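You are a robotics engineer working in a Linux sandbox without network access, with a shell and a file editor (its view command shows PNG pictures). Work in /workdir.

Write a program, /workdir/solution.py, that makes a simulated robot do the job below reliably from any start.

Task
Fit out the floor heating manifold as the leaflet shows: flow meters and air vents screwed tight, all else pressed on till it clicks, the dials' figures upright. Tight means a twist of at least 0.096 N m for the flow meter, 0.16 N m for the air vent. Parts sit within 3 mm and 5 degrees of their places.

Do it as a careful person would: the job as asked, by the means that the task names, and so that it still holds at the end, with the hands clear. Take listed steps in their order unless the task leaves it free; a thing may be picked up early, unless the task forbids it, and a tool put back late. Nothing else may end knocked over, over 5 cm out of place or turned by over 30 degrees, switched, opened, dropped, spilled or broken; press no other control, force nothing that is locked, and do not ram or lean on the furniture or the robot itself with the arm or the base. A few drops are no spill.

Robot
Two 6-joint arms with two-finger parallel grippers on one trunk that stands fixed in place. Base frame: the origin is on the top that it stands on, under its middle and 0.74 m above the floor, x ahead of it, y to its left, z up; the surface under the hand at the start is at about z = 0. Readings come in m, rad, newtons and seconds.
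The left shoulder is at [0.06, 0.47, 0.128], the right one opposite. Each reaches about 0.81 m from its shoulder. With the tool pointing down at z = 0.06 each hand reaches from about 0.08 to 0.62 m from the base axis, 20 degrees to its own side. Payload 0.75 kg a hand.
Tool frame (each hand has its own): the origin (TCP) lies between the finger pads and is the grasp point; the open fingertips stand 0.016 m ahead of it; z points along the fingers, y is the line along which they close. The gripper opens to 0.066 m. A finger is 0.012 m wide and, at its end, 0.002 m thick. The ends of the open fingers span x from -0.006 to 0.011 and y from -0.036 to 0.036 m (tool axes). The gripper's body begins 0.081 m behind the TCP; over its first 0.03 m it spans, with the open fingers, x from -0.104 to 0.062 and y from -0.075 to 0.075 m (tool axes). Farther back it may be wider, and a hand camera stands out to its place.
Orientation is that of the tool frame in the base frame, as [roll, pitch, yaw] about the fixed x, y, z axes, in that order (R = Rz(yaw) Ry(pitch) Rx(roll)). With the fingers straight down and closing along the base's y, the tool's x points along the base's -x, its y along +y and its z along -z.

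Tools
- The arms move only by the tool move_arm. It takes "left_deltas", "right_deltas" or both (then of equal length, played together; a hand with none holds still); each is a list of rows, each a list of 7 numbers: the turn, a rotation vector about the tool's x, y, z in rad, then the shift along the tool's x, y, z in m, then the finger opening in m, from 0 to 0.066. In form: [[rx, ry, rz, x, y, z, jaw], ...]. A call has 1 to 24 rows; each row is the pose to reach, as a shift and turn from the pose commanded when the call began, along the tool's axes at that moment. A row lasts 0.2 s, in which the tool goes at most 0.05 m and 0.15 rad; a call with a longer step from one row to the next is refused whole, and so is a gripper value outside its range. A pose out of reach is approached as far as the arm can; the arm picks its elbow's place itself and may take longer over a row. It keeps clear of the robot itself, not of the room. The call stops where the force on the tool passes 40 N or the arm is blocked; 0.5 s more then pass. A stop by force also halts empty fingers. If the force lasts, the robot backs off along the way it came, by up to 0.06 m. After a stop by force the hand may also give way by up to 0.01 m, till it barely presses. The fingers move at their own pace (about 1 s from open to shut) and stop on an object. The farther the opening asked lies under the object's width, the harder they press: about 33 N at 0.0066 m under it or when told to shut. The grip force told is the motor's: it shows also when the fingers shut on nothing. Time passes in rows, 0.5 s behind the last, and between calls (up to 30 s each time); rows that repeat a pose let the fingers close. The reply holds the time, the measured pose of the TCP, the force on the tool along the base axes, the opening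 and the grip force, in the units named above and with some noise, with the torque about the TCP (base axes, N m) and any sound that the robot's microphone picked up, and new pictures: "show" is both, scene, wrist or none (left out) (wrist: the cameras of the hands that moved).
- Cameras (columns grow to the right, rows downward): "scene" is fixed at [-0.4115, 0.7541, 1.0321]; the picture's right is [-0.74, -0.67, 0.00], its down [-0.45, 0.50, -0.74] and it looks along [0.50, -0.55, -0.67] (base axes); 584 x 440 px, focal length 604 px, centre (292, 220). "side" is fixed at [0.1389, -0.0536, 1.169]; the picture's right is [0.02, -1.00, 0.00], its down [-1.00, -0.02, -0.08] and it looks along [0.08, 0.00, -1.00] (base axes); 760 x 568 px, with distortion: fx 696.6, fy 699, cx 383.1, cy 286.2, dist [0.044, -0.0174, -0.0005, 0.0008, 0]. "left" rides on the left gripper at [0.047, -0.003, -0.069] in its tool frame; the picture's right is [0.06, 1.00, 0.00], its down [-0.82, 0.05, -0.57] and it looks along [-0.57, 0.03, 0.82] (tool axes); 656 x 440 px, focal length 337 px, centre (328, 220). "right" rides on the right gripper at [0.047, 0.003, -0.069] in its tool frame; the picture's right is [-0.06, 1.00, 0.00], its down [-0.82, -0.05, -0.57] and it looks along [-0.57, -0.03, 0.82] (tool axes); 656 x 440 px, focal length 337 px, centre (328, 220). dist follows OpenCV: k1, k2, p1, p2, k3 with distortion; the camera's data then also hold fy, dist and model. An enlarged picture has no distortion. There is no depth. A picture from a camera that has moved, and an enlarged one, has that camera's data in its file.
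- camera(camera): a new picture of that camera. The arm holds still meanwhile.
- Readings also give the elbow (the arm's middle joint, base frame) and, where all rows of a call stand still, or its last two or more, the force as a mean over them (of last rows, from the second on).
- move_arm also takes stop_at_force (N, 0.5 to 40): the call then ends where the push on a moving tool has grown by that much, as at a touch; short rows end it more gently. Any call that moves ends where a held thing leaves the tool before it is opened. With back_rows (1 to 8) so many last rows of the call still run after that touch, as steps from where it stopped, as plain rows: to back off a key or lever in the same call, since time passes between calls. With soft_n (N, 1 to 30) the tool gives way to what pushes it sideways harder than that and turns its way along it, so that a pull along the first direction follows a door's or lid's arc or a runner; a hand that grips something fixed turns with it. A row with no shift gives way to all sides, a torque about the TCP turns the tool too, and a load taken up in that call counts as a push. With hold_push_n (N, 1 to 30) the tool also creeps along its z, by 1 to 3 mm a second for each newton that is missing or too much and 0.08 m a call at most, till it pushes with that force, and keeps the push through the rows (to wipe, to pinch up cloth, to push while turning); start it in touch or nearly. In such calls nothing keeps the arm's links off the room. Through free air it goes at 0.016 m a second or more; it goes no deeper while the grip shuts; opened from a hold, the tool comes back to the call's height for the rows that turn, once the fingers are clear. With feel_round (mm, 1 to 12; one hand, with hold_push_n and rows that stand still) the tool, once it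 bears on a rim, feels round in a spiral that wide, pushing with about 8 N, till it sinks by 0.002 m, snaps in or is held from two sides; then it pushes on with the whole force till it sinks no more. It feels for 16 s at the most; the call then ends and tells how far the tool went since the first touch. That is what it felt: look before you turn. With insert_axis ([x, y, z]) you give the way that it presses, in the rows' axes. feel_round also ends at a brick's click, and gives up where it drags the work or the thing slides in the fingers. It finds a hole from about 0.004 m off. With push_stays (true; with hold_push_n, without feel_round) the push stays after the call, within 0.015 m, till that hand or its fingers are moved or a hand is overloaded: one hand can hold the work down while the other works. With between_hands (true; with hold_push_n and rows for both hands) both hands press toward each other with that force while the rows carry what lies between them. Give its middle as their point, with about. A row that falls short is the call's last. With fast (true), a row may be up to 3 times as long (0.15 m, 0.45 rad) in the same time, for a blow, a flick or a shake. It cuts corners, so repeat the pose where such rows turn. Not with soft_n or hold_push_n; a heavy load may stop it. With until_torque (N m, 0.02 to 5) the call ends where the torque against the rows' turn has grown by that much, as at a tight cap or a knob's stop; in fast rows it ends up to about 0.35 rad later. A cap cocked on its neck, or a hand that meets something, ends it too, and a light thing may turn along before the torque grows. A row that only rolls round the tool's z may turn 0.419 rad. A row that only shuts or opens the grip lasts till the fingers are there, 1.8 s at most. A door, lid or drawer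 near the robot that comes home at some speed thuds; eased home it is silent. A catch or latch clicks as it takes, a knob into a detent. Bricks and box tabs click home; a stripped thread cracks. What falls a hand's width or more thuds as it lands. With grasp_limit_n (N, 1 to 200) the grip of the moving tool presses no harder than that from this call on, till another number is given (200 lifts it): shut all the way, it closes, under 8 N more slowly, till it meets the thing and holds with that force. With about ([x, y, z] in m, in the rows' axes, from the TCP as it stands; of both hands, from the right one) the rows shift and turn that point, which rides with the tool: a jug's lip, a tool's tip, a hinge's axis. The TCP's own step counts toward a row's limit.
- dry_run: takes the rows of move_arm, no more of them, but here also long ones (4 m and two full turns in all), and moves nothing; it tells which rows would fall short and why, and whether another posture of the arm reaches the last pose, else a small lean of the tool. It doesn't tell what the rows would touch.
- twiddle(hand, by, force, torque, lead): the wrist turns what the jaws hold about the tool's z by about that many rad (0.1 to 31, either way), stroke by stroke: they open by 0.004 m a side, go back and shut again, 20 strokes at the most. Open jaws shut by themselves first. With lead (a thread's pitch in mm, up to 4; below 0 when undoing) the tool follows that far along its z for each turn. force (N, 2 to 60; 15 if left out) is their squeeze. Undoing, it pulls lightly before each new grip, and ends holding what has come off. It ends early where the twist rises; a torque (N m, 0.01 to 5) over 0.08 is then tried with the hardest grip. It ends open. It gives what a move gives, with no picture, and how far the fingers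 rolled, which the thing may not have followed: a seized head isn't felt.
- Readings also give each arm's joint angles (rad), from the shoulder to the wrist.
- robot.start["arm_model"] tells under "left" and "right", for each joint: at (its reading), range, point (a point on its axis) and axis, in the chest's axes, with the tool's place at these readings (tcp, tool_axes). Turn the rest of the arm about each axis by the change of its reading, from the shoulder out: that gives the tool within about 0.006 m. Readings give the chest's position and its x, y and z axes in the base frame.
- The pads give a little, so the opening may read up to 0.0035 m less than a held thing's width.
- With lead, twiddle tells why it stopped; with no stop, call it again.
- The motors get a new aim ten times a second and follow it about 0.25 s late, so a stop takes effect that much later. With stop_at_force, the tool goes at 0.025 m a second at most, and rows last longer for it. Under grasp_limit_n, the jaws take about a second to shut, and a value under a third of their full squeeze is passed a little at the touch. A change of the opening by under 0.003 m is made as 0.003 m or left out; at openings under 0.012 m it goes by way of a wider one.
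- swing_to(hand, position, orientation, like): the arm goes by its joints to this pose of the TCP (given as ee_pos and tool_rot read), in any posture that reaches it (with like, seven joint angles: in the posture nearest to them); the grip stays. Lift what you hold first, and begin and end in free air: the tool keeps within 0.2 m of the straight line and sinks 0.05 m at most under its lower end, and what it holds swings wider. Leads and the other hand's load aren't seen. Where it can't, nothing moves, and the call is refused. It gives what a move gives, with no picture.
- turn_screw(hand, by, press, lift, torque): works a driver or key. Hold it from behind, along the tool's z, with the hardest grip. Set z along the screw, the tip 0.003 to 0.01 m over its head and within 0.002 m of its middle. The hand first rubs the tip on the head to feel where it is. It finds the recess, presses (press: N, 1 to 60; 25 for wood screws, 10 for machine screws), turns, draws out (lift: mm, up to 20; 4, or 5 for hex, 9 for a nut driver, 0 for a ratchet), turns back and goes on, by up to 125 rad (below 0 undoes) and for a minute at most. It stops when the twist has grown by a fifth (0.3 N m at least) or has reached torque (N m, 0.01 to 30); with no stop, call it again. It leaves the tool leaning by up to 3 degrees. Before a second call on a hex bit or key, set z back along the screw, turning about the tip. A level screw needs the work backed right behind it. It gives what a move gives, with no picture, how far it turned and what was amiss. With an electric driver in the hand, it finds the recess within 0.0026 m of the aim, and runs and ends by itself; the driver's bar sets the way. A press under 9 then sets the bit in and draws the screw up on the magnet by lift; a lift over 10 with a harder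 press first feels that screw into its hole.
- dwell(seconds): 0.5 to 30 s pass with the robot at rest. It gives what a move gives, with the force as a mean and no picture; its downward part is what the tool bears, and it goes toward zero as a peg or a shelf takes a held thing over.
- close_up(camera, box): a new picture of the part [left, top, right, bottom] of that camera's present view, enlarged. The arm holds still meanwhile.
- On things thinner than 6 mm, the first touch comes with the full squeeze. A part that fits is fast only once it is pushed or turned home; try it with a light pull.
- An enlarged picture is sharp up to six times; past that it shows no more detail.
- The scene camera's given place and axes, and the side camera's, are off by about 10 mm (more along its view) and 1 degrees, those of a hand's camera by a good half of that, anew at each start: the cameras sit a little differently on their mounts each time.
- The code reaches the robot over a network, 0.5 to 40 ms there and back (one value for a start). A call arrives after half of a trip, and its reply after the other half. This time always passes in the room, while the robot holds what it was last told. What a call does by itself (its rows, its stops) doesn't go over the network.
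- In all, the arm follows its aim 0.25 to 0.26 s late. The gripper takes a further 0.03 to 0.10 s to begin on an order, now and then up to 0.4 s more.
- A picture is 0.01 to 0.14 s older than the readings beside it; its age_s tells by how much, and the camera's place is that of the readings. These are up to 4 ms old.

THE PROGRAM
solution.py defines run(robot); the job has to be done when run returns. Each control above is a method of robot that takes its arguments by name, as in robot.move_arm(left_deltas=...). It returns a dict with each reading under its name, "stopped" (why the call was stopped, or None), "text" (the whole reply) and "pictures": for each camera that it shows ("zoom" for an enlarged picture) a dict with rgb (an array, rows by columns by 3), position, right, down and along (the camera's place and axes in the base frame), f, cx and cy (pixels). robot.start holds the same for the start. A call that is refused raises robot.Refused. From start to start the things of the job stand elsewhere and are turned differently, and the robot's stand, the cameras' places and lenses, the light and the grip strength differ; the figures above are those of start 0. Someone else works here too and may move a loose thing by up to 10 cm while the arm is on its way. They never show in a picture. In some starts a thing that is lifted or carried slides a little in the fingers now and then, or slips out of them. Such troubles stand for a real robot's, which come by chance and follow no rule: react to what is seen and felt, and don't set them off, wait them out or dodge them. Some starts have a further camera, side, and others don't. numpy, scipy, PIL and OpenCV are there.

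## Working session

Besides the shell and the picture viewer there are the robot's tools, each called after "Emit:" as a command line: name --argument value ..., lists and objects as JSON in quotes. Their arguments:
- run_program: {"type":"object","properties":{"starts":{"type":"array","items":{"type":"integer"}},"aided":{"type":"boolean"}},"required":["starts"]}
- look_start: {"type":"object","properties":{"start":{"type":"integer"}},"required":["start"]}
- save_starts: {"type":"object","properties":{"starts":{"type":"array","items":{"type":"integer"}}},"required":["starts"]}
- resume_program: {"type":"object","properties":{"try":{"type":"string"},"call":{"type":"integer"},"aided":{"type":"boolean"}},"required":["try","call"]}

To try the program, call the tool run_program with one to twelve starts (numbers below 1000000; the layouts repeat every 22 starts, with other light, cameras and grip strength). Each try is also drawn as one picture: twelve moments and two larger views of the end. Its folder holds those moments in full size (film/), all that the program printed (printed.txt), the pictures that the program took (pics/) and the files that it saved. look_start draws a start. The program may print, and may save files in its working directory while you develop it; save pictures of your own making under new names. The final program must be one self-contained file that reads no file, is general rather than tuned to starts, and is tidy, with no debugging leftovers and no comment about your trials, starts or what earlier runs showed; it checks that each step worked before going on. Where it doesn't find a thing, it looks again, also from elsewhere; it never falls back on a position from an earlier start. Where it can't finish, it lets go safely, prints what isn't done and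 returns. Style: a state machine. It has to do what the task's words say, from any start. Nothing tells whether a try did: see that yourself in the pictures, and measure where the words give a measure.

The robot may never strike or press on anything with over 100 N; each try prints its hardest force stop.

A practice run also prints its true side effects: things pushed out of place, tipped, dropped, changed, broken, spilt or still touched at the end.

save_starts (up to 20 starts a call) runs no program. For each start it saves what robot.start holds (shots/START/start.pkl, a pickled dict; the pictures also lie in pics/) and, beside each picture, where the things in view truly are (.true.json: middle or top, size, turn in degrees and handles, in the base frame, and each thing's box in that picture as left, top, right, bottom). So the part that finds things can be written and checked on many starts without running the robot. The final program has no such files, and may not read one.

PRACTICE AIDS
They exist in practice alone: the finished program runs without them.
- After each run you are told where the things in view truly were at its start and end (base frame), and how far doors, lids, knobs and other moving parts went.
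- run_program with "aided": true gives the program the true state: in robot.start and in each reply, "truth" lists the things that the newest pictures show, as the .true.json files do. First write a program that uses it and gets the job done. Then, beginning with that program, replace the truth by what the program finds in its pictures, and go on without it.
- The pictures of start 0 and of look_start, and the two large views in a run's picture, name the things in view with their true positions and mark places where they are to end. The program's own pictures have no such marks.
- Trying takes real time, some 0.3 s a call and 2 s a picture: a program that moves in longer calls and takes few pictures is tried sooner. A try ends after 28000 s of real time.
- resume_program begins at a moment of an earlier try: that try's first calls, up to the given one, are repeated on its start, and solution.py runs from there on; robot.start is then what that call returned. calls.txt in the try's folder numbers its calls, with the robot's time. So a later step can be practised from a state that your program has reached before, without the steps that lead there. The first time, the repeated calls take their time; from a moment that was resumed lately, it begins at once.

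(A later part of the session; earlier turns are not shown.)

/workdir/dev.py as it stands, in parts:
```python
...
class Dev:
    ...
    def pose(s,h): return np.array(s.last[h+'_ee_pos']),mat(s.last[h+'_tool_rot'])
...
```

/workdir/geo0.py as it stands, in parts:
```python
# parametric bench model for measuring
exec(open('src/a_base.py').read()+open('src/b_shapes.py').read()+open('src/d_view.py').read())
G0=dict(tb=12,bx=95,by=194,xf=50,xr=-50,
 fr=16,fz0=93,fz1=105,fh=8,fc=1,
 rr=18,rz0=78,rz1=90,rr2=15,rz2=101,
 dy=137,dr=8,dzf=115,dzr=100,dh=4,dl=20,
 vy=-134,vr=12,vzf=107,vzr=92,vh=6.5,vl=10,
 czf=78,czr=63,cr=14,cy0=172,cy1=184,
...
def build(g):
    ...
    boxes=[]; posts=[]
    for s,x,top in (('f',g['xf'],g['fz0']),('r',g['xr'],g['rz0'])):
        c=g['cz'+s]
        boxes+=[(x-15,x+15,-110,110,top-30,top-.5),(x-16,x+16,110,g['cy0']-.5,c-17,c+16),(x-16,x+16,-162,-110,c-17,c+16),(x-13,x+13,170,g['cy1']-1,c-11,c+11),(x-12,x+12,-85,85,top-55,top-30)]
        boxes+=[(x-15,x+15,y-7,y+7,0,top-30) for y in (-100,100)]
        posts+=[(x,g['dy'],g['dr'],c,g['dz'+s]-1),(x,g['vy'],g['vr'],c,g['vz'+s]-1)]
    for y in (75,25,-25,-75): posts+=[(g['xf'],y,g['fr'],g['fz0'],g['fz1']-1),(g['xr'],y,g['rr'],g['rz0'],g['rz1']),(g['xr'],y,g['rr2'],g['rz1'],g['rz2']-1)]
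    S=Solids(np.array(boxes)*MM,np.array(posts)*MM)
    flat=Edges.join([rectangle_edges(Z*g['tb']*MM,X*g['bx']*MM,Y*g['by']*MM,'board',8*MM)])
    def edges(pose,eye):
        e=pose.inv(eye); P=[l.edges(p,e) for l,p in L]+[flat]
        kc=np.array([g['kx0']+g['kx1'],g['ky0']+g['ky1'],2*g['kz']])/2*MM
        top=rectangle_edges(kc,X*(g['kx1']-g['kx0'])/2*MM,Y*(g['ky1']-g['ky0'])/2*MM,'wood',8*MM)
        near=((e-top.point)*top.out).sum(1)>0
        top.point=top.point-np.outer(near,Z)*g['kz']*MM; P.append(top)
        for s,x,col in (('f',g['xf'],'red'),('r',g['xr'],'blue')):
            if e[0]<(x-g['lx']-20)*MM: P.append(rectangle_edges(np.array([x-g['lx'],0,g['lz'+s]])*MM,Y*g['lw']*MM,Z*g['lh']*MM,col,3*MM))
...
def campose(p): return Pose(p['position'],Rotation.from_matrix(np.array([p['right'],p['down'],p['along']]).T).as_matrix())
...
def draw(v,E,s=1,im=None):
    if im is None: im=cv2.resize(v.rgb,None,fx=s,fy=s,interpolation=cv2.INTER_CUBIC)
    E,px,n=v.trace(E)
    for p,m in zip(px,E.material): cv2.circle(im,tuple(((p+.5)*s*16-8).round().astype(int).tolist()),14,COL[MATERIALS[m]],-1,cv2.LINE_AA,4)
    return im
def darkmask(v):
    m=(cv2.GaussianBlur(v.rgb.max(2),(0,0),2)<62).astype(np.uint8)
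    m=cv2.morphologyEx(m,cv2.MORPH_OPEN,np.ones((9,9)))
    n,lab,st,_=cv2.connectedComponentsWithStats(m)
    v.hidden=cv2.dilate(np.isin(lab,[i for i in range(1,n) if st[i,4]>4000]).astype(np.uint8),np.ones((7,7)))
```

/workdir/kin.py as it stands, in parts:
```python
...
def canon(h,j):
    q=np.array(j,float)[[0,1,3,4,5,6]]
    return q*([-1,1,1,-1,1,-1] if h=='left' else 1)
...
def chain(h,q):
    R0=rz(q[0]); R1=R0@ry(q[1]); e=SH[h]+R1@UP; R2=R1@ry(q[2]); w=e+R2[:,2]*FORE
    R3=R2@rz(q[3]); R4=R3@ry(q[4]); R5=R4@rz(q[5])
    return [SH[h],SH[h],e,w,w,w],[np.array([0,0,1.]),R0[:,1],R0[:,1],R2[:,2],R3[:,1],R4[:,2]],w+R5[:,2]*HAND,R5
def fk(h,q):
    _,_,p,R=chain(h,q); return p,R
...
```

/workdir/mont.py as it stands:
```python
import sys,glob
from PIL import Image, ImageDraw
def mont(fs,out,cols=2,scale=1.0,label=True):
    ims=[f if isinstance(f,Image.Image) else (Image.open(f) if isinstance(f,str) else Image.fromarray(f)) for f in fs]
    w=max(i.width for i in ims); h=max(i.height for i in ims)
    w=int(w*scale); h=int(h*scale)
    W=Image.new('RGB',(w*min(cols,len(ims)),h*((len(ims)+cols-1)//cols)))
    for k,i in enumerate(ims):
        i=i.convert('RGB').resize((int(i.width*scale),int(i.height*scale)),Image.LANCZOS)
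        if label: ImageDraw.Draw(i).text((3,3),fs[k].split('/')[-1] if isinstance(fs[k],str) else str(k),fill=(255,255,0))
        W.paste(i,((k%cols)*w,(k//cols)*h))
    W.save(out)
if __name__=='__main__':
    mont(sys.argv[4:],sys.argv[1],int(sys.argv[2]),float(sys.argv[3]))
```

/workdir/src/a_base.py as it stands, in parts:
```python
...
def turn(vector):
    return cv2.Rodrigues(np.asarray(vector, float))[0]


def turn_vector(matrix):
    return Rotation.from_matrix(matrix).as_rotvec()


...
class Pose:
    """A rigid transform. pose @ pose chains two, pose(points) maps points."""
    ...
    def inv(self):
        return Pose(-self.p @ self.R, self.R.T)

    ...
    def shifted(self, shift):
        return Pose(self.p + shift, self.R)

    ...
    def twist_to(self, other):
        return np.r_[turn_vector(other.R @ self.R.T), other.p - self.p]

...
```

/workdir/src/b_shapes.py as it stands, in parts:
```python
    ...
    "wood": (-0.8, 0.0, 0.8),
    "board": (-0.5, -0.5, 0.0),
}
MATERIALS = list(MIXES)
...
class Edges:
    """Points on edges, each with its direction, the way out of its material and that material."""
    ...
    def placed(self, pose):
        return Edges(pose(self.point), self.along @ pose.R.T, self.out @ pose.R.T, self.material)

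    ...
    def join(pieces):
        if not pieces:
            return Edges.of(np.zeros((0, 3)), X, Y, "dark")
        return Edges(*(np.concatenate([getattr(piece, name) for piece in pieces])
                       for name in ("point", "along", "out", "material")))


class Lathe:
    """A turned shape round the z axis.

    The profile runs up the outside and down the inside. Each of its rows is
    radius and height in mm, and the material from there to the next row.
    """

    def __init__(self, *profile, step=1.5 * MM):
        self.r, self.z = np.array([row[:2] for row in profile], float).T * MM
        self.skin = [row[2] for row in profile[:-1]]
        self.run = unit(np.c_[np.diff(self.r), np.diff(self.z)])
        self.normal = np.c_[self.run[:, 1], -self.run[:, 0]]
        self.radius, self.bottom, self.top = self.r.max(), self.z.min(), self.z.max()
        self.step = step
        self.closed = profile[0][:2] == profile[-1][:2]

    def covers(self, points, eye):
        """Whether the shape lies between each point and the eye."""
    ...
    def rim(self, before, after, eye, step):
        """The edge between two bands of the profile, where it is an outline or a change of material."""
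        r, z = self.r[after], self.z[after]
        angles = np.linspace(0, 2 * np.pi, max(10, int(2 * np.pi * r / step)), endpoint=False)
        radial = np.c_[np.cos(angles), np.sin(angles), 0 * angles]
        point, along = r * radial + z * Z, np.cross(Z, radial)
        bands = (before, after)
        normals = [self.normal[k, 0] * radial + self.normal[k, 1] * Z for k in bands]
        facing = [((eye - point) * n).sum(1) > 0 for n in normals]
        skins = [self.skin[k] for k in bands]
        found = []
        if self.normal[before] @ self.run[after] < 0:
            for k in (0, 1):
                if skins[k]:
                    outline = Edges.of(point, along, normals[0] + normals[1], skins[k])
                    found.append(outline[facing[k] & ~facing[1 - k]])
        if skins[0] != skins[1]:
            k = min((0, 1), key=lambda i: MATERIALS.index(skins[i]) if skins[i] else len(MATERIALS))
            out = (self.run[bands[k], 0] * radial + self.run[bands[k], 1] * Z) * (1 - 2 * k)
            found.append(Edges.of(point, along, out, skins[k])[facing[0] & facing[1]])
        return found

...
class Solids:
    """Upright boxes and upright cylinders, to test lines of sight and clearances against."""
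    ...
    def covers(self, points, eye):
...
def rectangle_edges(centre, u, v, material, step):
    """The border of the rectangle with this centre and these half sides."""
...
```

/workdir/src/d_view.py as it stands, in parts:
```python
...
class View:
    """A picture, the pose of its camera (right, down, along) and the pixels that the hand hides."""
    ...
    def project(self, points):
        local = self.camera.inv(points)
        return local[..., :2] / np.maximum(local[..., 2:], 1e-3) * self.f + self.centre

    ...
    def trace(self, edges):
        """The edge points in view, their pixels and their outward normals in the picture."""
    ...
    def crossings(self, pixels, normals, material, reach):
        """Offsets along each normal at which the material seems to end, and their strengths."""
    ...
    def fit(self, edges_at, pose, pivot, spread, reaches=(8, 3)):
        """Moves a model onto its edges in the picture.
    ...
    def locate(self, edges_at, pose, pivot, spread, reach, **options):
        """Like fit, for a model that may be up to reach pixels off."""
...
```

View /workdir/v/a.png

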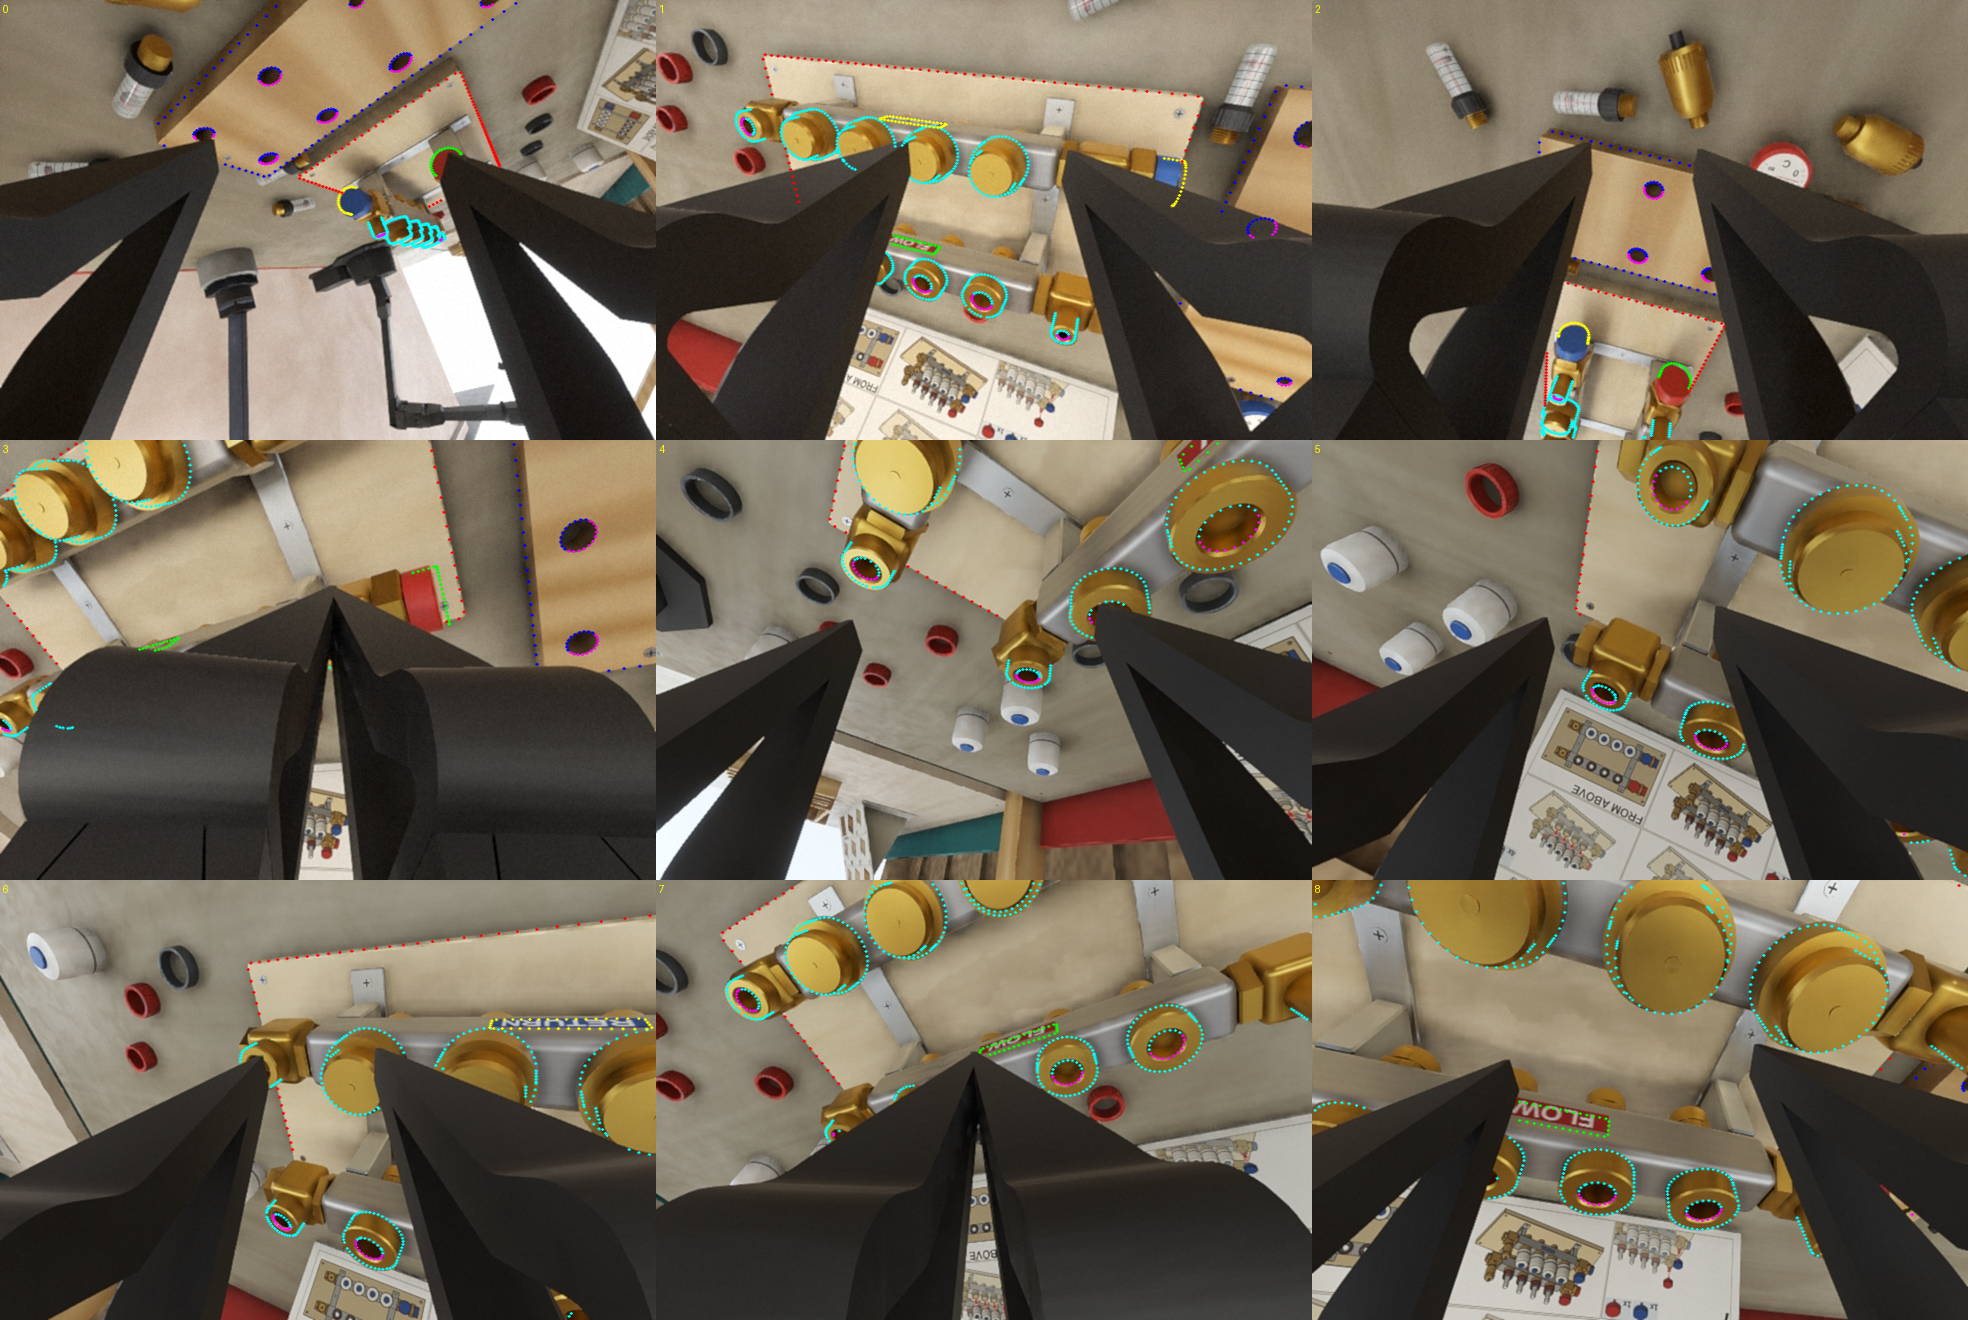

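```bash
cd /workdir; cat > t3.py <<'EOF'
from geo0 import *
import pickle,time,sys
from scipy.spatial import cKDTree
E=build(G0); out=[]
for s,(mx,my) in {1:(.3634,-.069),2:(.37,-.09),3:(.33,0),4:(.32,0.02),5:(.36,-.124),6:(.37,-.11)}.items():
    st,log=pickle.load(open(f'runs/006_start{s}/log.pkl','rb'))
    rec=[]
    for n,t,k,r in log:
        if n!='camera': L=r; continue
        h=k['camera']; p=r['pictures'][h]; rec.append(dict(s=s,h=h,p=p,L={a:b for a,b in (r if 'clock' in r else L).items() if a not in('pictures','truth','text')}))
    M=Pose([mx,my,0.0]); 
    for it in range(2):
      ds=[]
      for q in rec:
        p=q['p']; v=View(p,campose(p)); darkmask(v)
        F=v.locate(lambda z:E(z,v.camera.p),M,v.camera.p,np.diag([.07,.07,.07,.015,.015,.015]),100 if it==0 else 70,turns=(-.08,-.04,0,.04,.08),scales=(.93,1,1.07),shrink=3,keep=4)
        q['cam']=F.pose.inv@v.camera; q['share']=F.share; q['count']=F.count
        if F.share>.45: ds.append(v.camera.p-q['cam'].p)
      M=Pose(np.r_[np.median(ds,0)[:2],0])
    print(s,np.median(ds,0),[round(q['share'],2) for q in rec],flush=True)
    out+=rec
for q in out: q['cam']=(q['cam'].p,q['cam'].R)
pickle.dump(out,open('cal.pkl','wb'))
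EOF
time python3 t3.py
```

```text
1 [ 0.36178198 -0.06841146  0.00653592] [0.78, 0.75, 0.75, 0.6, 0.66, 0.66, 0.61, 0.77, 0.78, 0.7, 0.72, 0.57, 0.53, 0.7, 0.54, 0.68, 0.79, 0.67, 0.7, 0.69, 0.48, 0.7, 0.65, 0.64, 0.66, 0.52, 0.56, 0.71, 0.59, 0.59, 0.65, 0.52, 0.69, 0.47, 0.75, 0.56, 0.49, 0.81, 0.54, 0.51]
2 [ 0.36459741 -0.12225769  0.00191772] [0.64, 0.74, 0.86, 0.7, 0.72, 0.67, 0.7, 0.79, 0.83, 0.87, 0.94, 0.85, 0.67, 0.57, 0.58, 0.68, 0.6, 0.8, 0.9, 0.67, 0.78, 0.65, 0.7, 0.57, 0.65, 0.72, 0.6, 0.59, 0.76, 0.58, 0.67, 0.74, 0.48, 0.61, 0.65, 0.57, 0.61, 0.54, 0.52, 0.6]
3 [0.31648423 0.03075367 0.00564633] [0.68, 0.61, 0.69, 0.54, 0.78, 0.63, 0.68, 0.67, 0.67, 0.65, 0.59, 0.75, 0.69, 0.7, 0.54, 0.49, 0.71, 0.69, 0.63, 0.67, 0.62, 0.78, 0.65, 0.69, 0.68, 0.63, 0.6, 0.63, 0.75, 0.67, 0.58, 0.56, 0.71, 0.65, 0.78, 0.57, 0.75, 0.61, 0.65, 0.65]
4 [0.32123153 0.02757829 0.00339926] [0.78, 0.63, 0.6, 0.71, 0.61, 0.69, 0.59, 0.79, 0.85, 0.76, 0.54, 0.61, 0.61, 0.51, 0.93, 0.59, 0.57, 0.5, 0.84, 0.61, 0.78, 0.6, 0.73, 0.61, 0.68, 0.76, 0.52, 0.72, 0.69, 0.7, 0.61, 0.73, 0.72, 0.56, 0.46, 0.67, 0.43, 0.78, 0.69, 0.5]
5 [ 0.36408829 -0.12205706  0.0077861 ] [0.8, 0.77, 0.75, 0.64, 0.71, 0.78, 0.59, 0.69, 0.86, 0.48, 0.72, 0.58, 0.69, 0.68, 0.36, 0.99, 0.72, 0.53, 0.32, 0.66, 0.55, 0.65, 0.66, 0.58, 0.54, 0.61, 0.64, 0.59, 0.64, 0.62, 0.63, 0.58, 0.62, 0.6, 0.65, 0.68, 0.47, 0.57, 0.71, 0.61]
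6 [ 0.36371573 -0.11987354  0.0052141 ] [0.88, 0.77, 0.56, 0.94, 0.9, 0.81, 0.88, 0.76, 0.88, 0.6, 0.79, 0.72, 0.82, 0.71, 0.82, 0.69, 0.76, 0.74, 0.54, 0.77, 0.6, 0.71, 0.61, 0.56, 0.62, 0.65, 0.7, 0.61, 0.6, 0.66, 0.57, 0.7, 0.71, 0.69, 0.68, 0.61, 0.65, 0.56, 0.38, 0.67]
real	1m45.031s
user	1m44.432s
sys	0m0.768s
```

```bash
cd /workdir; sed -i "s/ lx=15,/ ox=0,oy=0,lx=15,/; s/rectangle_edges(Z\*g\['tb'\]\*MM,X/rectangle_edges(np.array([g['ox'],g['oy'],g['tb']])*MM,X/" geo0.py; cat > t4.py <<'EOF'
from geo0 import *
import pickle,time,sys,json
from scipy.spatial import cKDTree
recs=pickle.load(open('cal.pkl','rb'))
recs=[q for q in recs if q['share']>.5 and q['count']>250][::3]
print(len(recs))
V=[]
for q in recs:
    v=View(q['p'],Pose(*q['cam'])); darkmask(v); V.append(v)
g=dict(G0); names=[k for k in g if k not in('xr','lx')]
for it,reach in enumerate([12,9,6,4,3,3]):
    g['xr']=-g['xf']
    E=build(g); Es=[]
    for k in names:
        g2=dict(g); g2[k]+=0.02; g2['xr']=-g2['xf']; Es.append(build(g2))
    n=len(names)+2; H=np.zeros((n,n)); b=np.zeros(n); sh=[]
    for v in V:
        F=v.fit(lambda z:E(z,v.camera.p),Pose(),v.camera.p,np.diag([.03]*3+[.005]*3),(max(reach,5),reach)); v.camera=F.pose.inv@v.camera; sh.append(F.share)
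        e,px,nr=v.trace(E(Pose(),v.camera.p)); off,s=v.crossings(px,nr,e.material,reach)
        w=s*np.exp(-.5*(off/(reach*.4))**2); w/=w.sum(1,keepdims=True)+.15; W=w.sum(1); r=(w*off).sum(1)/np.maximum(W,1e-9)
        J=np.zeros((len(e),n))
        for j,E2 in enumerate(Es):
            e2=E2(Pose(),v.camera.p); d,i=cKDTree(e2.point).query(e.point)
            J[:,j]=np.where(d<.06e-3,((v.project(e2.point[i])-px)*nr).sum(1)/0.02,0)
        xy=(px-v.centre); J[:,-2]=(xy*nr).sum(1)*0.01; J[:,-1]=(xy*nr).sum(1)*((xy/v.f)**2).sum(1)*0.01
        local=v.camera.inv(e.point); pull=np.c_[nr,-(nr*local[:,:2]).sum(1)/local[:,2]]*(v.f/local[:,2:])@v.camera.R.T
        C=np.c_[np.cross(e.point-v.camera.p,pull),pull]
        A=(C.T*W)@C+np.eye(6); B=(C.T*W)@J
        H+=(J.T*W)@J-B.T@np.linalg.solve(A,B); b+=(J.T*W)@r-B.T@np.linalg.solve(A,(C.T*W)@r)
    full=np.linalg.solve(H+np.eye(n)*3,b)
    d=np.linalg.solve(H[:-2,:-2]+np.eye(n-2)*3,b[:-2])
    for k,x in zip(names,d): g[k]+=x*(1.3 if it<4 else 1)
    print(it,np.mean(sh),'f%,k1%',full[-2:],np.abs(d).max(),flush=True)
g['xr']=-g['xf']
print({k:round(float(x),2) for k,x in g.items()}); json.dump(g,open('g.json','w'))
EOF
time python3 t4.py
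```

```text
62
0 0.6234199846944501 f%,k1% [-0.31285272 -0.11252645] 2.65690259927718
1 0.7082780397707417 f%,k1% [-0.07203197 -0.04837207] 1.5900481292688102
2 0.7445209670451379 f%,k1% [-0.01093523 -0.07808164] 1.1108969724410511
3 0.7848709802473745 f%,k1% [-0.00326603 -0.08112114] 0.6913803733177841
4 0.7958665903537504 f%,k1% [-0.01278401 -0.04654785] 0.28468515538942585
5 0.7996195516278667 f%,k1% [ 0.00391972 -0.04896761] 0.18644332880452602
{'tb': 15.71, 'bx': 95.1, 'by': 194.94, 'xf': 49.94, 'xr': -49.94, 'fr': 16.97, 'fz0': 100.09, 'fz1': 111.04, 'fh': 9.07, 'fc': 1.0, 'rr': 18.69, 'rz0': 84.43, 'rz1': 96.47, 'rr2': 14.8, 'rz2': 106.99, 'dy': 137.74, 'dr': 8.52, 'dzf': 119.72, 'dzr': 104.45, 'dh': 5.82, 'dl': 20.0, 'vy': -135.0, 'vr': 13.23, 'vzf': 110.76, 'vzr': 95.83, 'vh': 8.28, 'vl': 10.0, 'czf': 84.0, 'czr': 68.99, 'cr': 15.28, 'cy0': 172.0, 'cy1': 181.34, 'kz': 20.89, 'kx0': -104.88, 'kx1': 155.4, 'ky0': 237.62, 'ky1': 353.94, 'hx': -79.85, 'hy': 259.77, 'ly': 331.82, 'hr': 8.47, 'lr': 7.47, 'sr': 4.43, 'ox': 0.29, 'oy': -0.16, 'lx': 15.0, 'lzf': 82.09, 'lzr': 66.05, 'lw': 24.99, 'lh': 6.42}
real	4m16.145s
user	4m42.235s
sys	0m0.161s
```

```bash
cd /workdir; ls; cat > t5.py <<'EOF'
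from geo0 import *
import pickle,json
from mont import mont
g=json.load(open('g.json')); E=build(g)
st,log=pickle.load(open('runs/008_start1/log.pkl','rb'))
M=Pose([0.362,-0.0685,0.0]); ims=[]; i=0
for n,t,k,r in log:
    if n=='camera': p=r['pictures'][k['camera']]
    if n=='close_up':
        if i in (0,1,2,7):
            v=View(p,campose(p)); darkmask(v)
            F=v.locate(lambda q:E(q,v.camera.p),M,v.camera.p,np.diag([.07,.07,.07,.01,.01,.01]),70,turns=(-.08,-.04,0,.04,.08),scales=(.95,1,1.05),shrink=3)
            z=View(r['pictures']['zoom'],F.pose.inv@v.camera); print(F.share,z.f,z.centre,k)
            ims.append(draw(z,E(Pose(),z.camera.p),1.4))
        i+=1
mont(ims,'v/a.png',2)
EOF
python3 t5.py
```

```text
__pycache__
ba0.py
cal.pkl
cam.py
dev.py
g.json
geo0.py
kin.py
mont.py
pics
runs
shots
solution.py
src
start0
t1.py
t2.py
t3.py
t4.py
v
0.6263624429702759 899.2 [334.  370.6] {'camera': 'left', 'box': [202.5880653414738, 80.89765283844174, 448.49558898296334, 245.83562601261156]}
0.6659911870956421 915.9 [344.6 330.2] {'camera': 'left', 'box': [201.0232472446762, 98.30681967715955, 442.41251927117764, 260.21425823152026]}
0.6259812712669373 919.3 [333.1 326.6] {'camera': 'left', 'box': [205.71093984664992, 100.07151974382033, 446.21475411207905, 261.38505370233986]}
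0.6905127763748169 809.9 [321.1 336.6] {'camera': 'right', 'box': [194.1754230397019, 79.7049338362838, 467.1216947193114, 262.7786526457779]}
```

View /workdir/v/a.png

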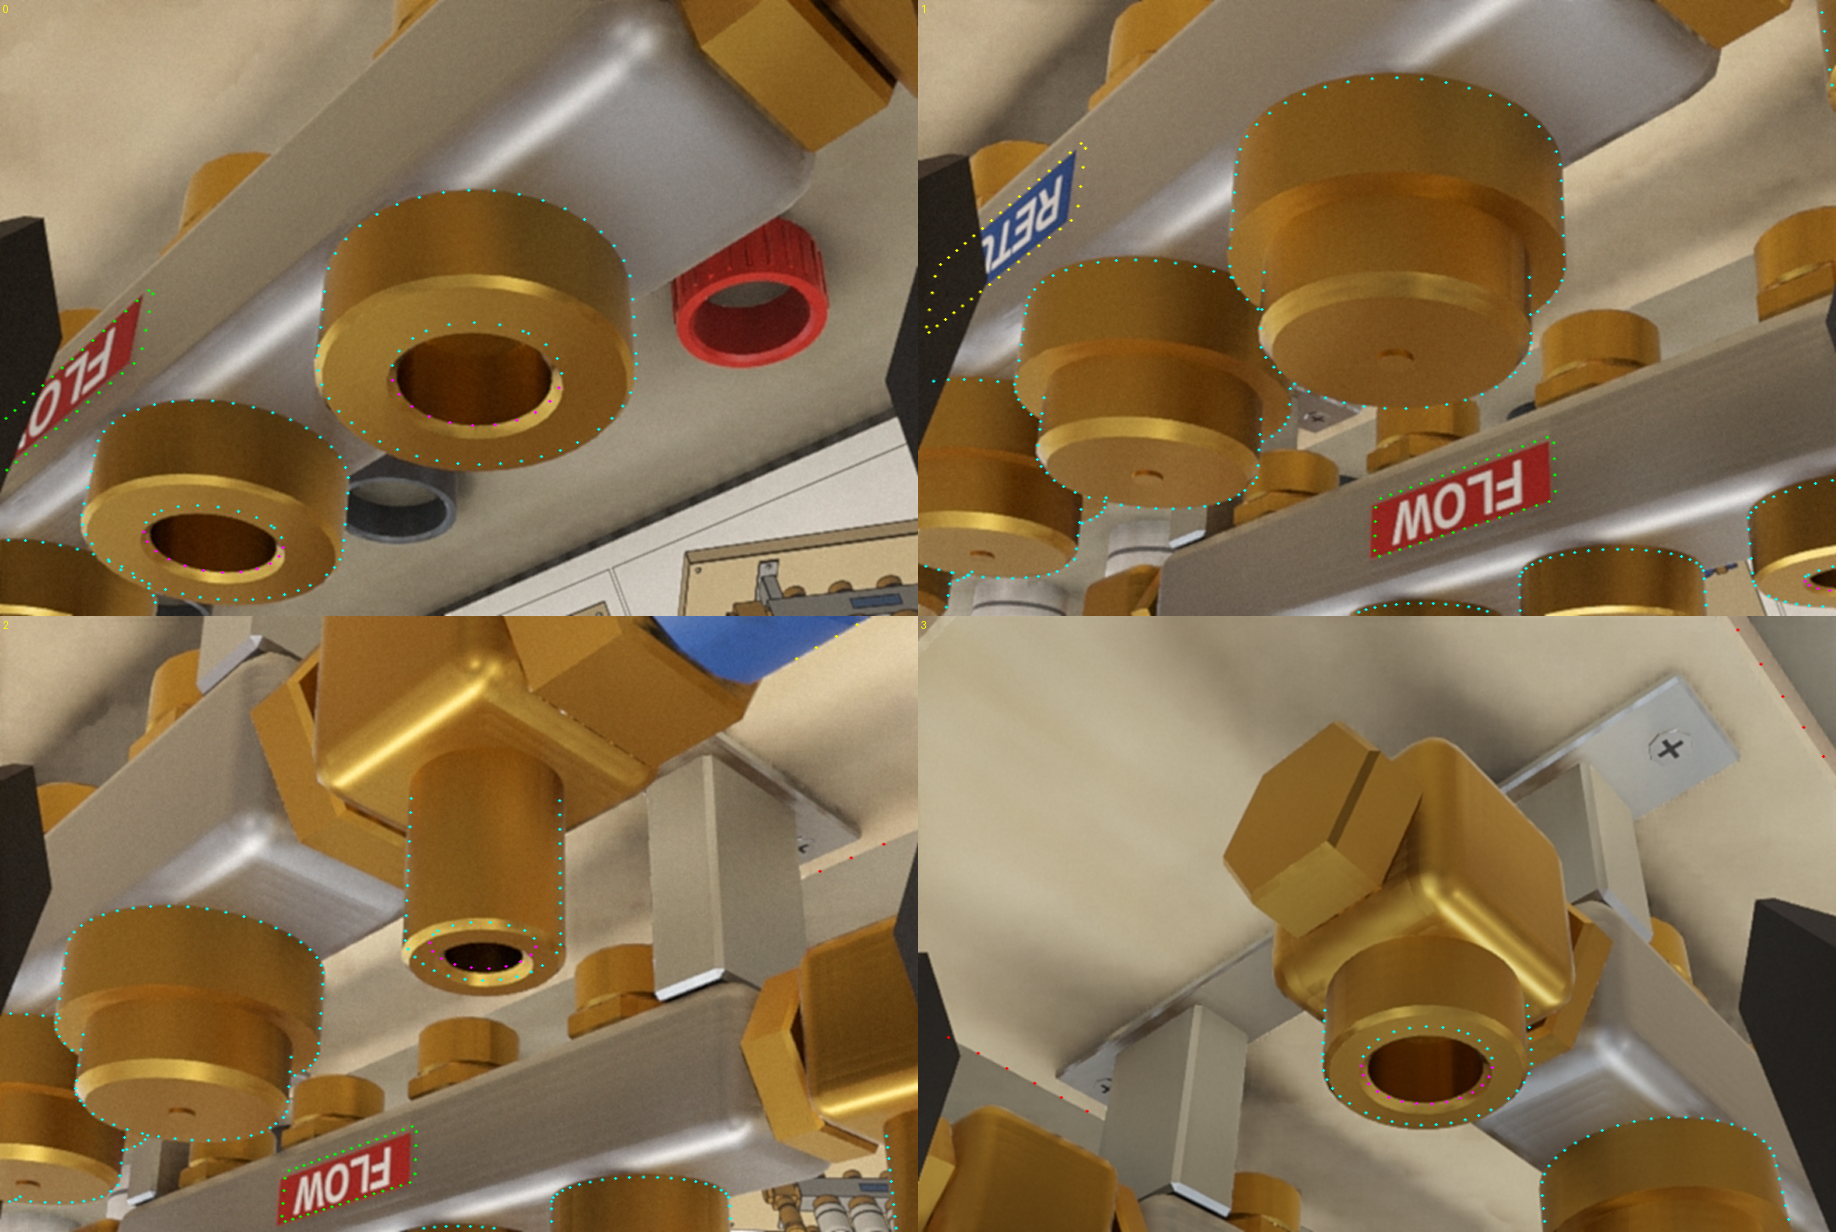

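```bash
cd /workdir; python3 - <<'EOF'
s=open('src/b_shapes.py').read()
s=s.replace('''    "board": (-0.5, -0.5, 0.0),''','''    "bright": (-0.5, -0.5, 0.0),''')
s=s.replace('''    radius and height in mm, and the material from there to the next row.
''','''    radius and height in mm, and the material from there to the next row. A fourth
    entry names the mix in which to read an outline at that row, if not its material's.
''')
s=s.replace('''        self.skin = [row[2] for row in profile[:-1]]
''','''        self.skin = [row[2] for row in profile[:-1]]
        self.outline = [row[3] if len(row) > 3 else None for row in profile]
''')
s=s.replace("normals[0] + normals[1], skins[k])","normals[0] + normals[1], self.outline[after] or skins[k])")
open('src/b_shapes.py','w').write(s)
EOF
cat > src/c_bench.py <<'EOF'


# ---------------------------------------------------------------- the manifold and its block
# In mm from the middle of the manifold's board at table height, x ahead and y to the left.

BOARD_TOP, BOARD_HALF = 15, (95, 195)
BLOCK_TOP, BLOCK_X, BLOCK_Y = 20, (-105, 155), (237.6, 354)
BLOCK_HOLES = [(-80 + 70 * i, y, radius) for y, radii in ((260, (8.5,) * 4), (332, (7.5, 7.5, 4.5, 4.5)))
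               for i, radius in enumerate(radii)]
CIRCUITS_Y, POCKET_Y, VENT_Y = (75, 25, -25, -75), 138, -135
FLOW_X, RETURN_X = 50, -50
BARS = ((FLOW_X, 83, "red"), (RETURN_X, 68, "blue"))  # x, height of the middle, colour
PORT_TOP, VALVE_SHOULDER, VALVE_TOP = 110, 95.6, 106
POCKET_RISE, VENT_RISE = 35.8, 27  # over the middle of their bar


def socket(radius, bottom, top, bore, footed=False):
    foot = [(radius + 1, bottom, None)] * footed
    return Lathe(*foot, (radius, bottom, "brass"), (radius, top - 1, "brass"), (radius - 1, top, "brass"),
                 (bore + 1, top, "brass", "bright"), (bore, top - 1, "dark", "bright"), (bore, top - 9, None),
                 step=2.5 * MM)


def bench_shapes():
    port = socket(17, 99.2, PORT_TOP, 8.3, footed=True)
    valve = Lathe((20, 83.7, None), (18.7, 83.7, "brass"), (18.7, VALVE_SHOULDER, "brass"),
                  (14.8, VALVE_SHOULDER, "brass"), (14.8, VALVE_TOP - 1.2, "brass"), (13.6, VALVE_TOP, "brass"),
                  (0, VALVE_TOP, None), step=2.5 * MM)
    shapes = [(shape, Pose([x * MM, y * MM, 0]))
              for y in CIRCUITS_Y for shape, x in ((port, FLOW_X), (valve, RETURN_X))]
    for x, level, colour in BARS:
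        cap = Lathe((15.2, 171, colour), (15.2, 181.3, colour), (0, 181.3, None), step=2.5 * MM)
        shapes += [(socket(8.6, level + 18, level + POCKET_RISE, 4.4), Pose([x * MM, POCKET_Y * MM, 0])),
                   (socket(13.2, level + 17, level + VENT_RISE, 7.3), Pose([x * MM, VENT_Y * MM, 0])),
                   (cap, Pose([x * MM, 0, level * MM], turn(-X * np.pi / 2)))]
    for x, y, radius in BLOCK_HOLES:
        hole = Lathe((radius + 1, BLOCK_TOP, "wood"), (radius, BLOCK_TOP, "dark", "bright"),
                     (radius, BLOCK_TOP - 5, None), step=2.5 * MM)
        shapes.append((hole, Pose([x * MM, y * MM, 0])))
    return shapes


def bench_solids():
    boxes = [(-BOARD_HALF[0], BOARD_HALF[0], -BOARD_HALF[1], BOARD_HALF[1], -20, BOARD_TOP),
             (*BLOCK_X, *BLOCK_Y, -20, BLOCK_TOP)]
    posts = [post for y in CIRCUITS_Y for post in ((FLOW_X, y, 17, 99, PORT_TOP - 1),
                                                   (RETURN_X, y, 18.7, 84, VALVE_SHOULDER),
                                                   (RETURN_X, y, 14.8, VALVE_SHOULDER, VALVE_TOP - 1))]
    for x, level, _ in BARS:
        boxes += [(x - 15.5, x + 15.5, -112, 112, level - 16, level + 15.5),
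                  (x - 17, x + 17, 112, 169, level - 18, level + 17),
                  (x - 12, x + 12, 169, 180.5, level - 12, level + 12),
                  (x - 16, x + 16, -161, -112, level - 17, level + 16),
                  (x - 11, x + 11, -86, 86, level - 40, level - 16)]
        boxes += [(x - 12, x + 12, y - 8, y + 8, 0, level - 16) for y in (-100, 100)]
        posts += [(x, POCKET_Y, 8.6, level, level + POCKET_RISE - 1), (x, VENT_Y, 13.2, level, level + VENT_RISE - 1)]
    return Solids(np.array(boxes) * MM, np.array(posts) * MM)


BENCH_SHAPES, BENCH_SOLIDS = bench_shapes(), bench_solids()


def bench_edges(pose, eye):
    """The edges of manifold, board and block that an eye sees."""
    eye = pose.inv(eye)
    pieces = [shape.edges(place, eye) for shape, place in BENCH_SHAPES]
    pieces.append(rectangle_edges(BOARD_TOP * MM * Z, BOARD_HALF[0] * MM * X, BOARD_HALF[1] * MM * Y, "bright", 8 * MM))
    block = rectangle_edges(np.array([np.mean(BLOCK_X), np.mean(BLOCK_Y), BLOCK_TOP]) * MM,
                            np.ptp(BLOCK_X) / 2 * MM * X, np.ptp(BLOCK_Y) / 2 * MM * Y, "wood", 8 * MM)
    pieces.append(block[((eye - block.point) * block.out).sum(1) < 0])
    for x, level, colour in BARS:
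        if eye[0] < (x - 36) * MM:
            label = np.array([x - 16.3, 0, level]) * MM
            pieces.append(rectangle_edges(label, 25 * MM * Y, 6.2 * MM * Z, colour, 3 * MM))
    edges = Edges.join(pieces)
    return edges[~BENCH_SOLIDS.covers(edges.point, eye)].placed(pose)
EOF
cat > lib.py <<'EOF'
import glob as _g, os as _o, pickle, time, json, sys
exec(compile(''.join(open(f).read() for f in sorted(_g.glob('/workdir/src/*.py'))),'all_src','exec'))
from mont import mont
np.set_printoptions(precision=4,suppress=True,linewidth=200)
def campose(p): return Pose(p['position'],Rotation.from_matrix(np.array([p['right'],p['down'],p['along']]).T).as_matrix())
COL={'dark':(255,0,255),'red':(0,255,0),'blue':(255,255,0),'brass':(0,255,255),'white':(255,0,0),'wood':(0,0,255),'bright':(255,0,0)}
def draw(v,E,s=1,im=None):
    if im is None: im=cv2.resize(v.rgb,None,fx=s,fy=s,interpolation=cv2.INTER_CUBIC)
    E,px,n=v.trace(E)
    for p,m in zip(px,E.material): cv2.circle(im,tuple(((p+.5)*s*16-8).round().astype(int).tolist()),14,COL.get(MATERIALS[m],(255,128,0)),-1,cv2.LINE_AA,4)
    return im
def darkmask(v):
    m=(cv2.GaussianBlur(v.rgb.max(2),(0,0),2)<62).astype(np.uint8)
    m=cv2.morphologyEx(m,cv2.MORPH_OPEN,np.ones((9,9)))
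    n,lab,st,_=cv2.connectedComponentsWithStats(m)
    v.hidden=cv2.dilate(np.isin(lab,[i for i in range(1,n) if st[i,4]>4000]).astype(np.uint8),np.ones((7,7)))
EOF
cat > t6.py <<'EOF'
from lib import *
recs=pickle.load(open('cal.pkl','rb')); out=[]
for q in recs:
    c=Pose(*q['cam']).shifted([0,0,.005]); v=View(q['p'],c); darkmask(v)
    F=v.locate(lambda z:bench_edges(z,v.camera.p),Pose(),c.p,np.diag([.03]*3+[.006]*3),16,keep=2)
    c=F.pose.inv@c
    out.append(dict(s=q['s'],h=q['h'],L=q['L'],cam=(c.p,c.R),info=F.information,share=F.share,count=F.count,given=(campose(q['p']).p,campose(q['p']).R)))
print(np.percentile([o['share'] for o in out],[2,10,50,90]))
pickle.dump(out,open('cal2.pkl','wb'))
EOF
time python3 t6.py
cat > t7.py <<'EOF'
from lib import *
import kin
from scipy.optimize import least_squares
recs=[q for q in pickle.load(open('cal2.pkl','rb')) if q['share']>.65 and q['count']>200]
# nominal mount
for h in('left','right'):
    A=[];E=[]
    for q in recs:
        if q['h']!=h: continue
        T=Pose(q['L'][h+'_ee_pos'],Rotation.from_euler('xyz',q['L'][h+'_tool_rot']).as_matrix())
        m=T.inv@Pose(*q['given']); A.append(np.r_[m.p,turn_vector(m.R)])
        F=Pose(*kin.fk(h,kin.canon(h,q['L'][h+'_joint angles']))); e=F.inv@T; E.append(np.r_[e.p*1e3,turn_vector(e.R)/DEG])
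    print(h,np.mean(A,0),np.std(A,0),'\n fk err',np.mean(E,0),np.std(E,0))
    globals()['M'+h]=Pose(np.mean(A,0)[:3],turn(np.mean(A,0)[3:]))
# per picture: joint-space error, given bench and mount
def gravity(h,q,m=(0.8,0.7,1.0)):
    P,A,p,R=kin.chain(h,q)
    cs=[(P[1]+P[2])/2,(P[2]+P[3])/2,P[3]+R@[-.01,0,.07]]; t=np.zeros(6)
    for j in range(6):
        for k,c in enumerate(cs):
            if k>=(0 if j<2 else 1 if j<3 else 2): t[j]+=A[j]@np.cross(c-P[j],[0,0,-9.8*m[k]])
    return t
def model(h,q,x):
    dq=x[:6]+x[12:18]*gravity(h,q)
    T=Pose(*kin.fk(h,q+dq)); return T@Pose(x[9:12],turn(x[6:9]))@globals()['M'+h]
if __name__=='__main__':
  for s in range(1,7):
    R=[q for q in recs if q['s']==s]
    def res(x,full=False):
        B=Pose([x[0],x[1],x[3]],turn(Z*x[2])); r=[]; raw=[]
        for q in R:
            h=q['h']; xx=x[4:22] if h=='left' else x[22:40]
            c=B.inv@model(h,kin.canon(h,q['L'][h+'_joint angles']),xx); t=c.twist_to(Pose(*q['cam']))
            raw.append(t); r+=list(t/np.r_[[.005]*3,[.001]*3])
        if full: return np.array(raw)
        pr=np.r_[[.05]*6,[.01]*3,[.005]*3,1e-6,.01,.01,.03,.03,.03]
        return np.r_[r,x[4:22]/pr,x[22:40]/pr,x[3]/.001]
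    o=least_squares(res,np.r_[.35,0,np.zeros(38)],loss='soft_l1',x_scale=.01); x=o.x; raw=res(x,True)
    print(s,'bench',x[:4])
    for h,xx in(('left',x[4:22]),('right',x[22:40])):
        m=np.array([q['h']==h for q in R])
        print(' ',h[0],'off',(xx[:6]/DEG).round(1),'mount',(xx[6:9]/DEG).round(1),(xx[9:12]*1e3).round(1),'flex',(xx[13:]/DEG).round(2),'res',(raw[m].std(0)*np.r_[[1/DEG]*3,[1e3]*3]).round(2))
EOF
time python3 t7.py
```

```text
[0.5606 0.7368 0.8407 0.9316]
left [ 0.0468 -0.0028 -0.0691 -0.4902 -0.4617  1.4596] [0.0008 0.0005 0.0007 0.0009 0.0008 0.0009] 
 fk err [-0.0228 -0.0256 -0.0914 -0.0003 -0.0417 -0.05  ] [0.257  0.2803 0.2821 0.0563 0.0581 0.0652]
right [ 0.0471  0.0028 -0.068  -0.4689 -0.498   1.5744] [0.0005 0.0005 0.0003 0.0009 0.0009 0.0008] 
 fk err [-0.0934  0.023  -0.0758 -0.0019 -0.0376  0.0424] [0.232  0.2831 0.2935 0.0532 0.0547 0.0567]
1 bench [ 0.3576 -0.0743 -0.0137  0.0015]
  l off [-0.8  0.   0.5 -0.   0.   0.3] mount [-0.  -0.3  0. ] [-1.  -1.1 -4.2] flex [ 0.01 -0.16  0.32  0.3  -0.41] res [0.13 0.12 0.1  0.44 0.5  0.91]
  r off [ 0.5  1.1 -0.  -3.5  4.   1.5] mount [-0.6  0.1  0.1] [1.8 1.8 3.8] flex [-0.04 -0.13  0.22  0.34 -0.38] res [0.3  0.18 0.13 0.65 0.49 1.37]
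2 bench [ 0.3673 -0.1213 -0.0003  0.0027]
  l off [ 1.3 -0.1  0.3 -3.7 -0.7  1.2] mount [-0.1 -0.3  0. ] [ 0.9  3.8 -3.5] flex [-0.02  0.01 -0.51 -0.03 -0.51] res [0.21 0.14 0.08 0.57 0.92 0.76]
  r off [-0.2 -0.3  0.6  0.2 -1.1  0.8] mount [ 0.3 -0.4  0. ] [-2.3  2.3 -8.4] flex [ 0.   -0.04  0.28 -0.06 -0.14] res [0.08 0.16 0.08 0.63 0.24 0.31]
3 bench [ 0.3163  0.0284 -0.0027  0.001 ]
  l off [ 0.1  0.2 -0.2 -0.9 -0.6 -2.5] mount [ 0.2  0.1 -0.1] [ 1.5 -3.3 -0.6] flex [-0.02 -0.    0.56  0.25  0.17] res [0.17 0.12 0.13 0.41 0.5  0.54]
  r off [-0.   0.2  0.  -0.8  0.4  1.1] mount [-0.4 -0.2  0. ] [ 0.6 -3.6 -2.3] flex [ 0.01 -0.03  0.41  0.49 -0.68] res [0.13 0.08 0.13 0.58 0.3  0.64]
4 bench [ 0.3199  0.0305 -0.0068  0.0003]
  l off [-1.6  0.9 -2.4  3.8 -1.   0.9] mount [-0.   0.2  0. ] [ 8.8  0.8 -8.8] flex [ 0.01  0.36  0.36 -0.3  -0.56] res [0.11 0.12 0.08 0.6  0.95 0.52]
  r off [ 0.3  0.8 -0.  -1.9 -1.   5.8] mount [0.2 0.4 0.1] [4.  4.  1.4] flex [-0.04  0.04 -0.23 -0.58 -0.03] res [0.14 1.26 0.1  2.28 0.58 1.9 ]
5 bench [ 0.3692 -0.1172  0.0102  0.0011]
  l off [ 0.5  0.2 -0.7  0.3  0.4 -0.5] mount [ 0.6 -0.1 -0. ] [ 2.   0.3 -2.6] flex [ 0.    0.21  0.1  -0.2  -0.19] res [0.16 0.11 0.12 0.43 0.66 0.61]
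  r off [ 1.8  0.2 -0.2 -3.1 -2.3 -1.9] mount [ 0.1 -0.1 -0.1] [ 2.1 -3.6  4.6] flex [-0.02 -0.01  0.82  0.28 -1.02] res [0.11 0.12 0.11 0.49 0.47 0.49]
6 bench [ 0.3602 -0.1202 -0.0056  0.0018]
  l off [ 0.4 -0.3  0.2 -1.5  0.5  3.7] mount [0.  0.5 0.1] [ 8.3 -0.1 -2.1] flex [0.01 0.   0.02 0.46 0.11] res [0.14 0.12 0.06 0.73 0.72 0.59]
  r off [-0.7  0.1  0.2  1.2  1.9  0.8] mount [-0.4  0.2  0. ] [4.  2.  1.8] flex [-0.01 -0.05 -0.18 -0.02 -0.43] res [0.08 0.14 0.08 0.49 0.36 0.31]
real	0m24.471s
user	0m23.603s
sys	0m1.056s

real	0m59.220s
user	1m12.176s
sys	0m0.060s
```

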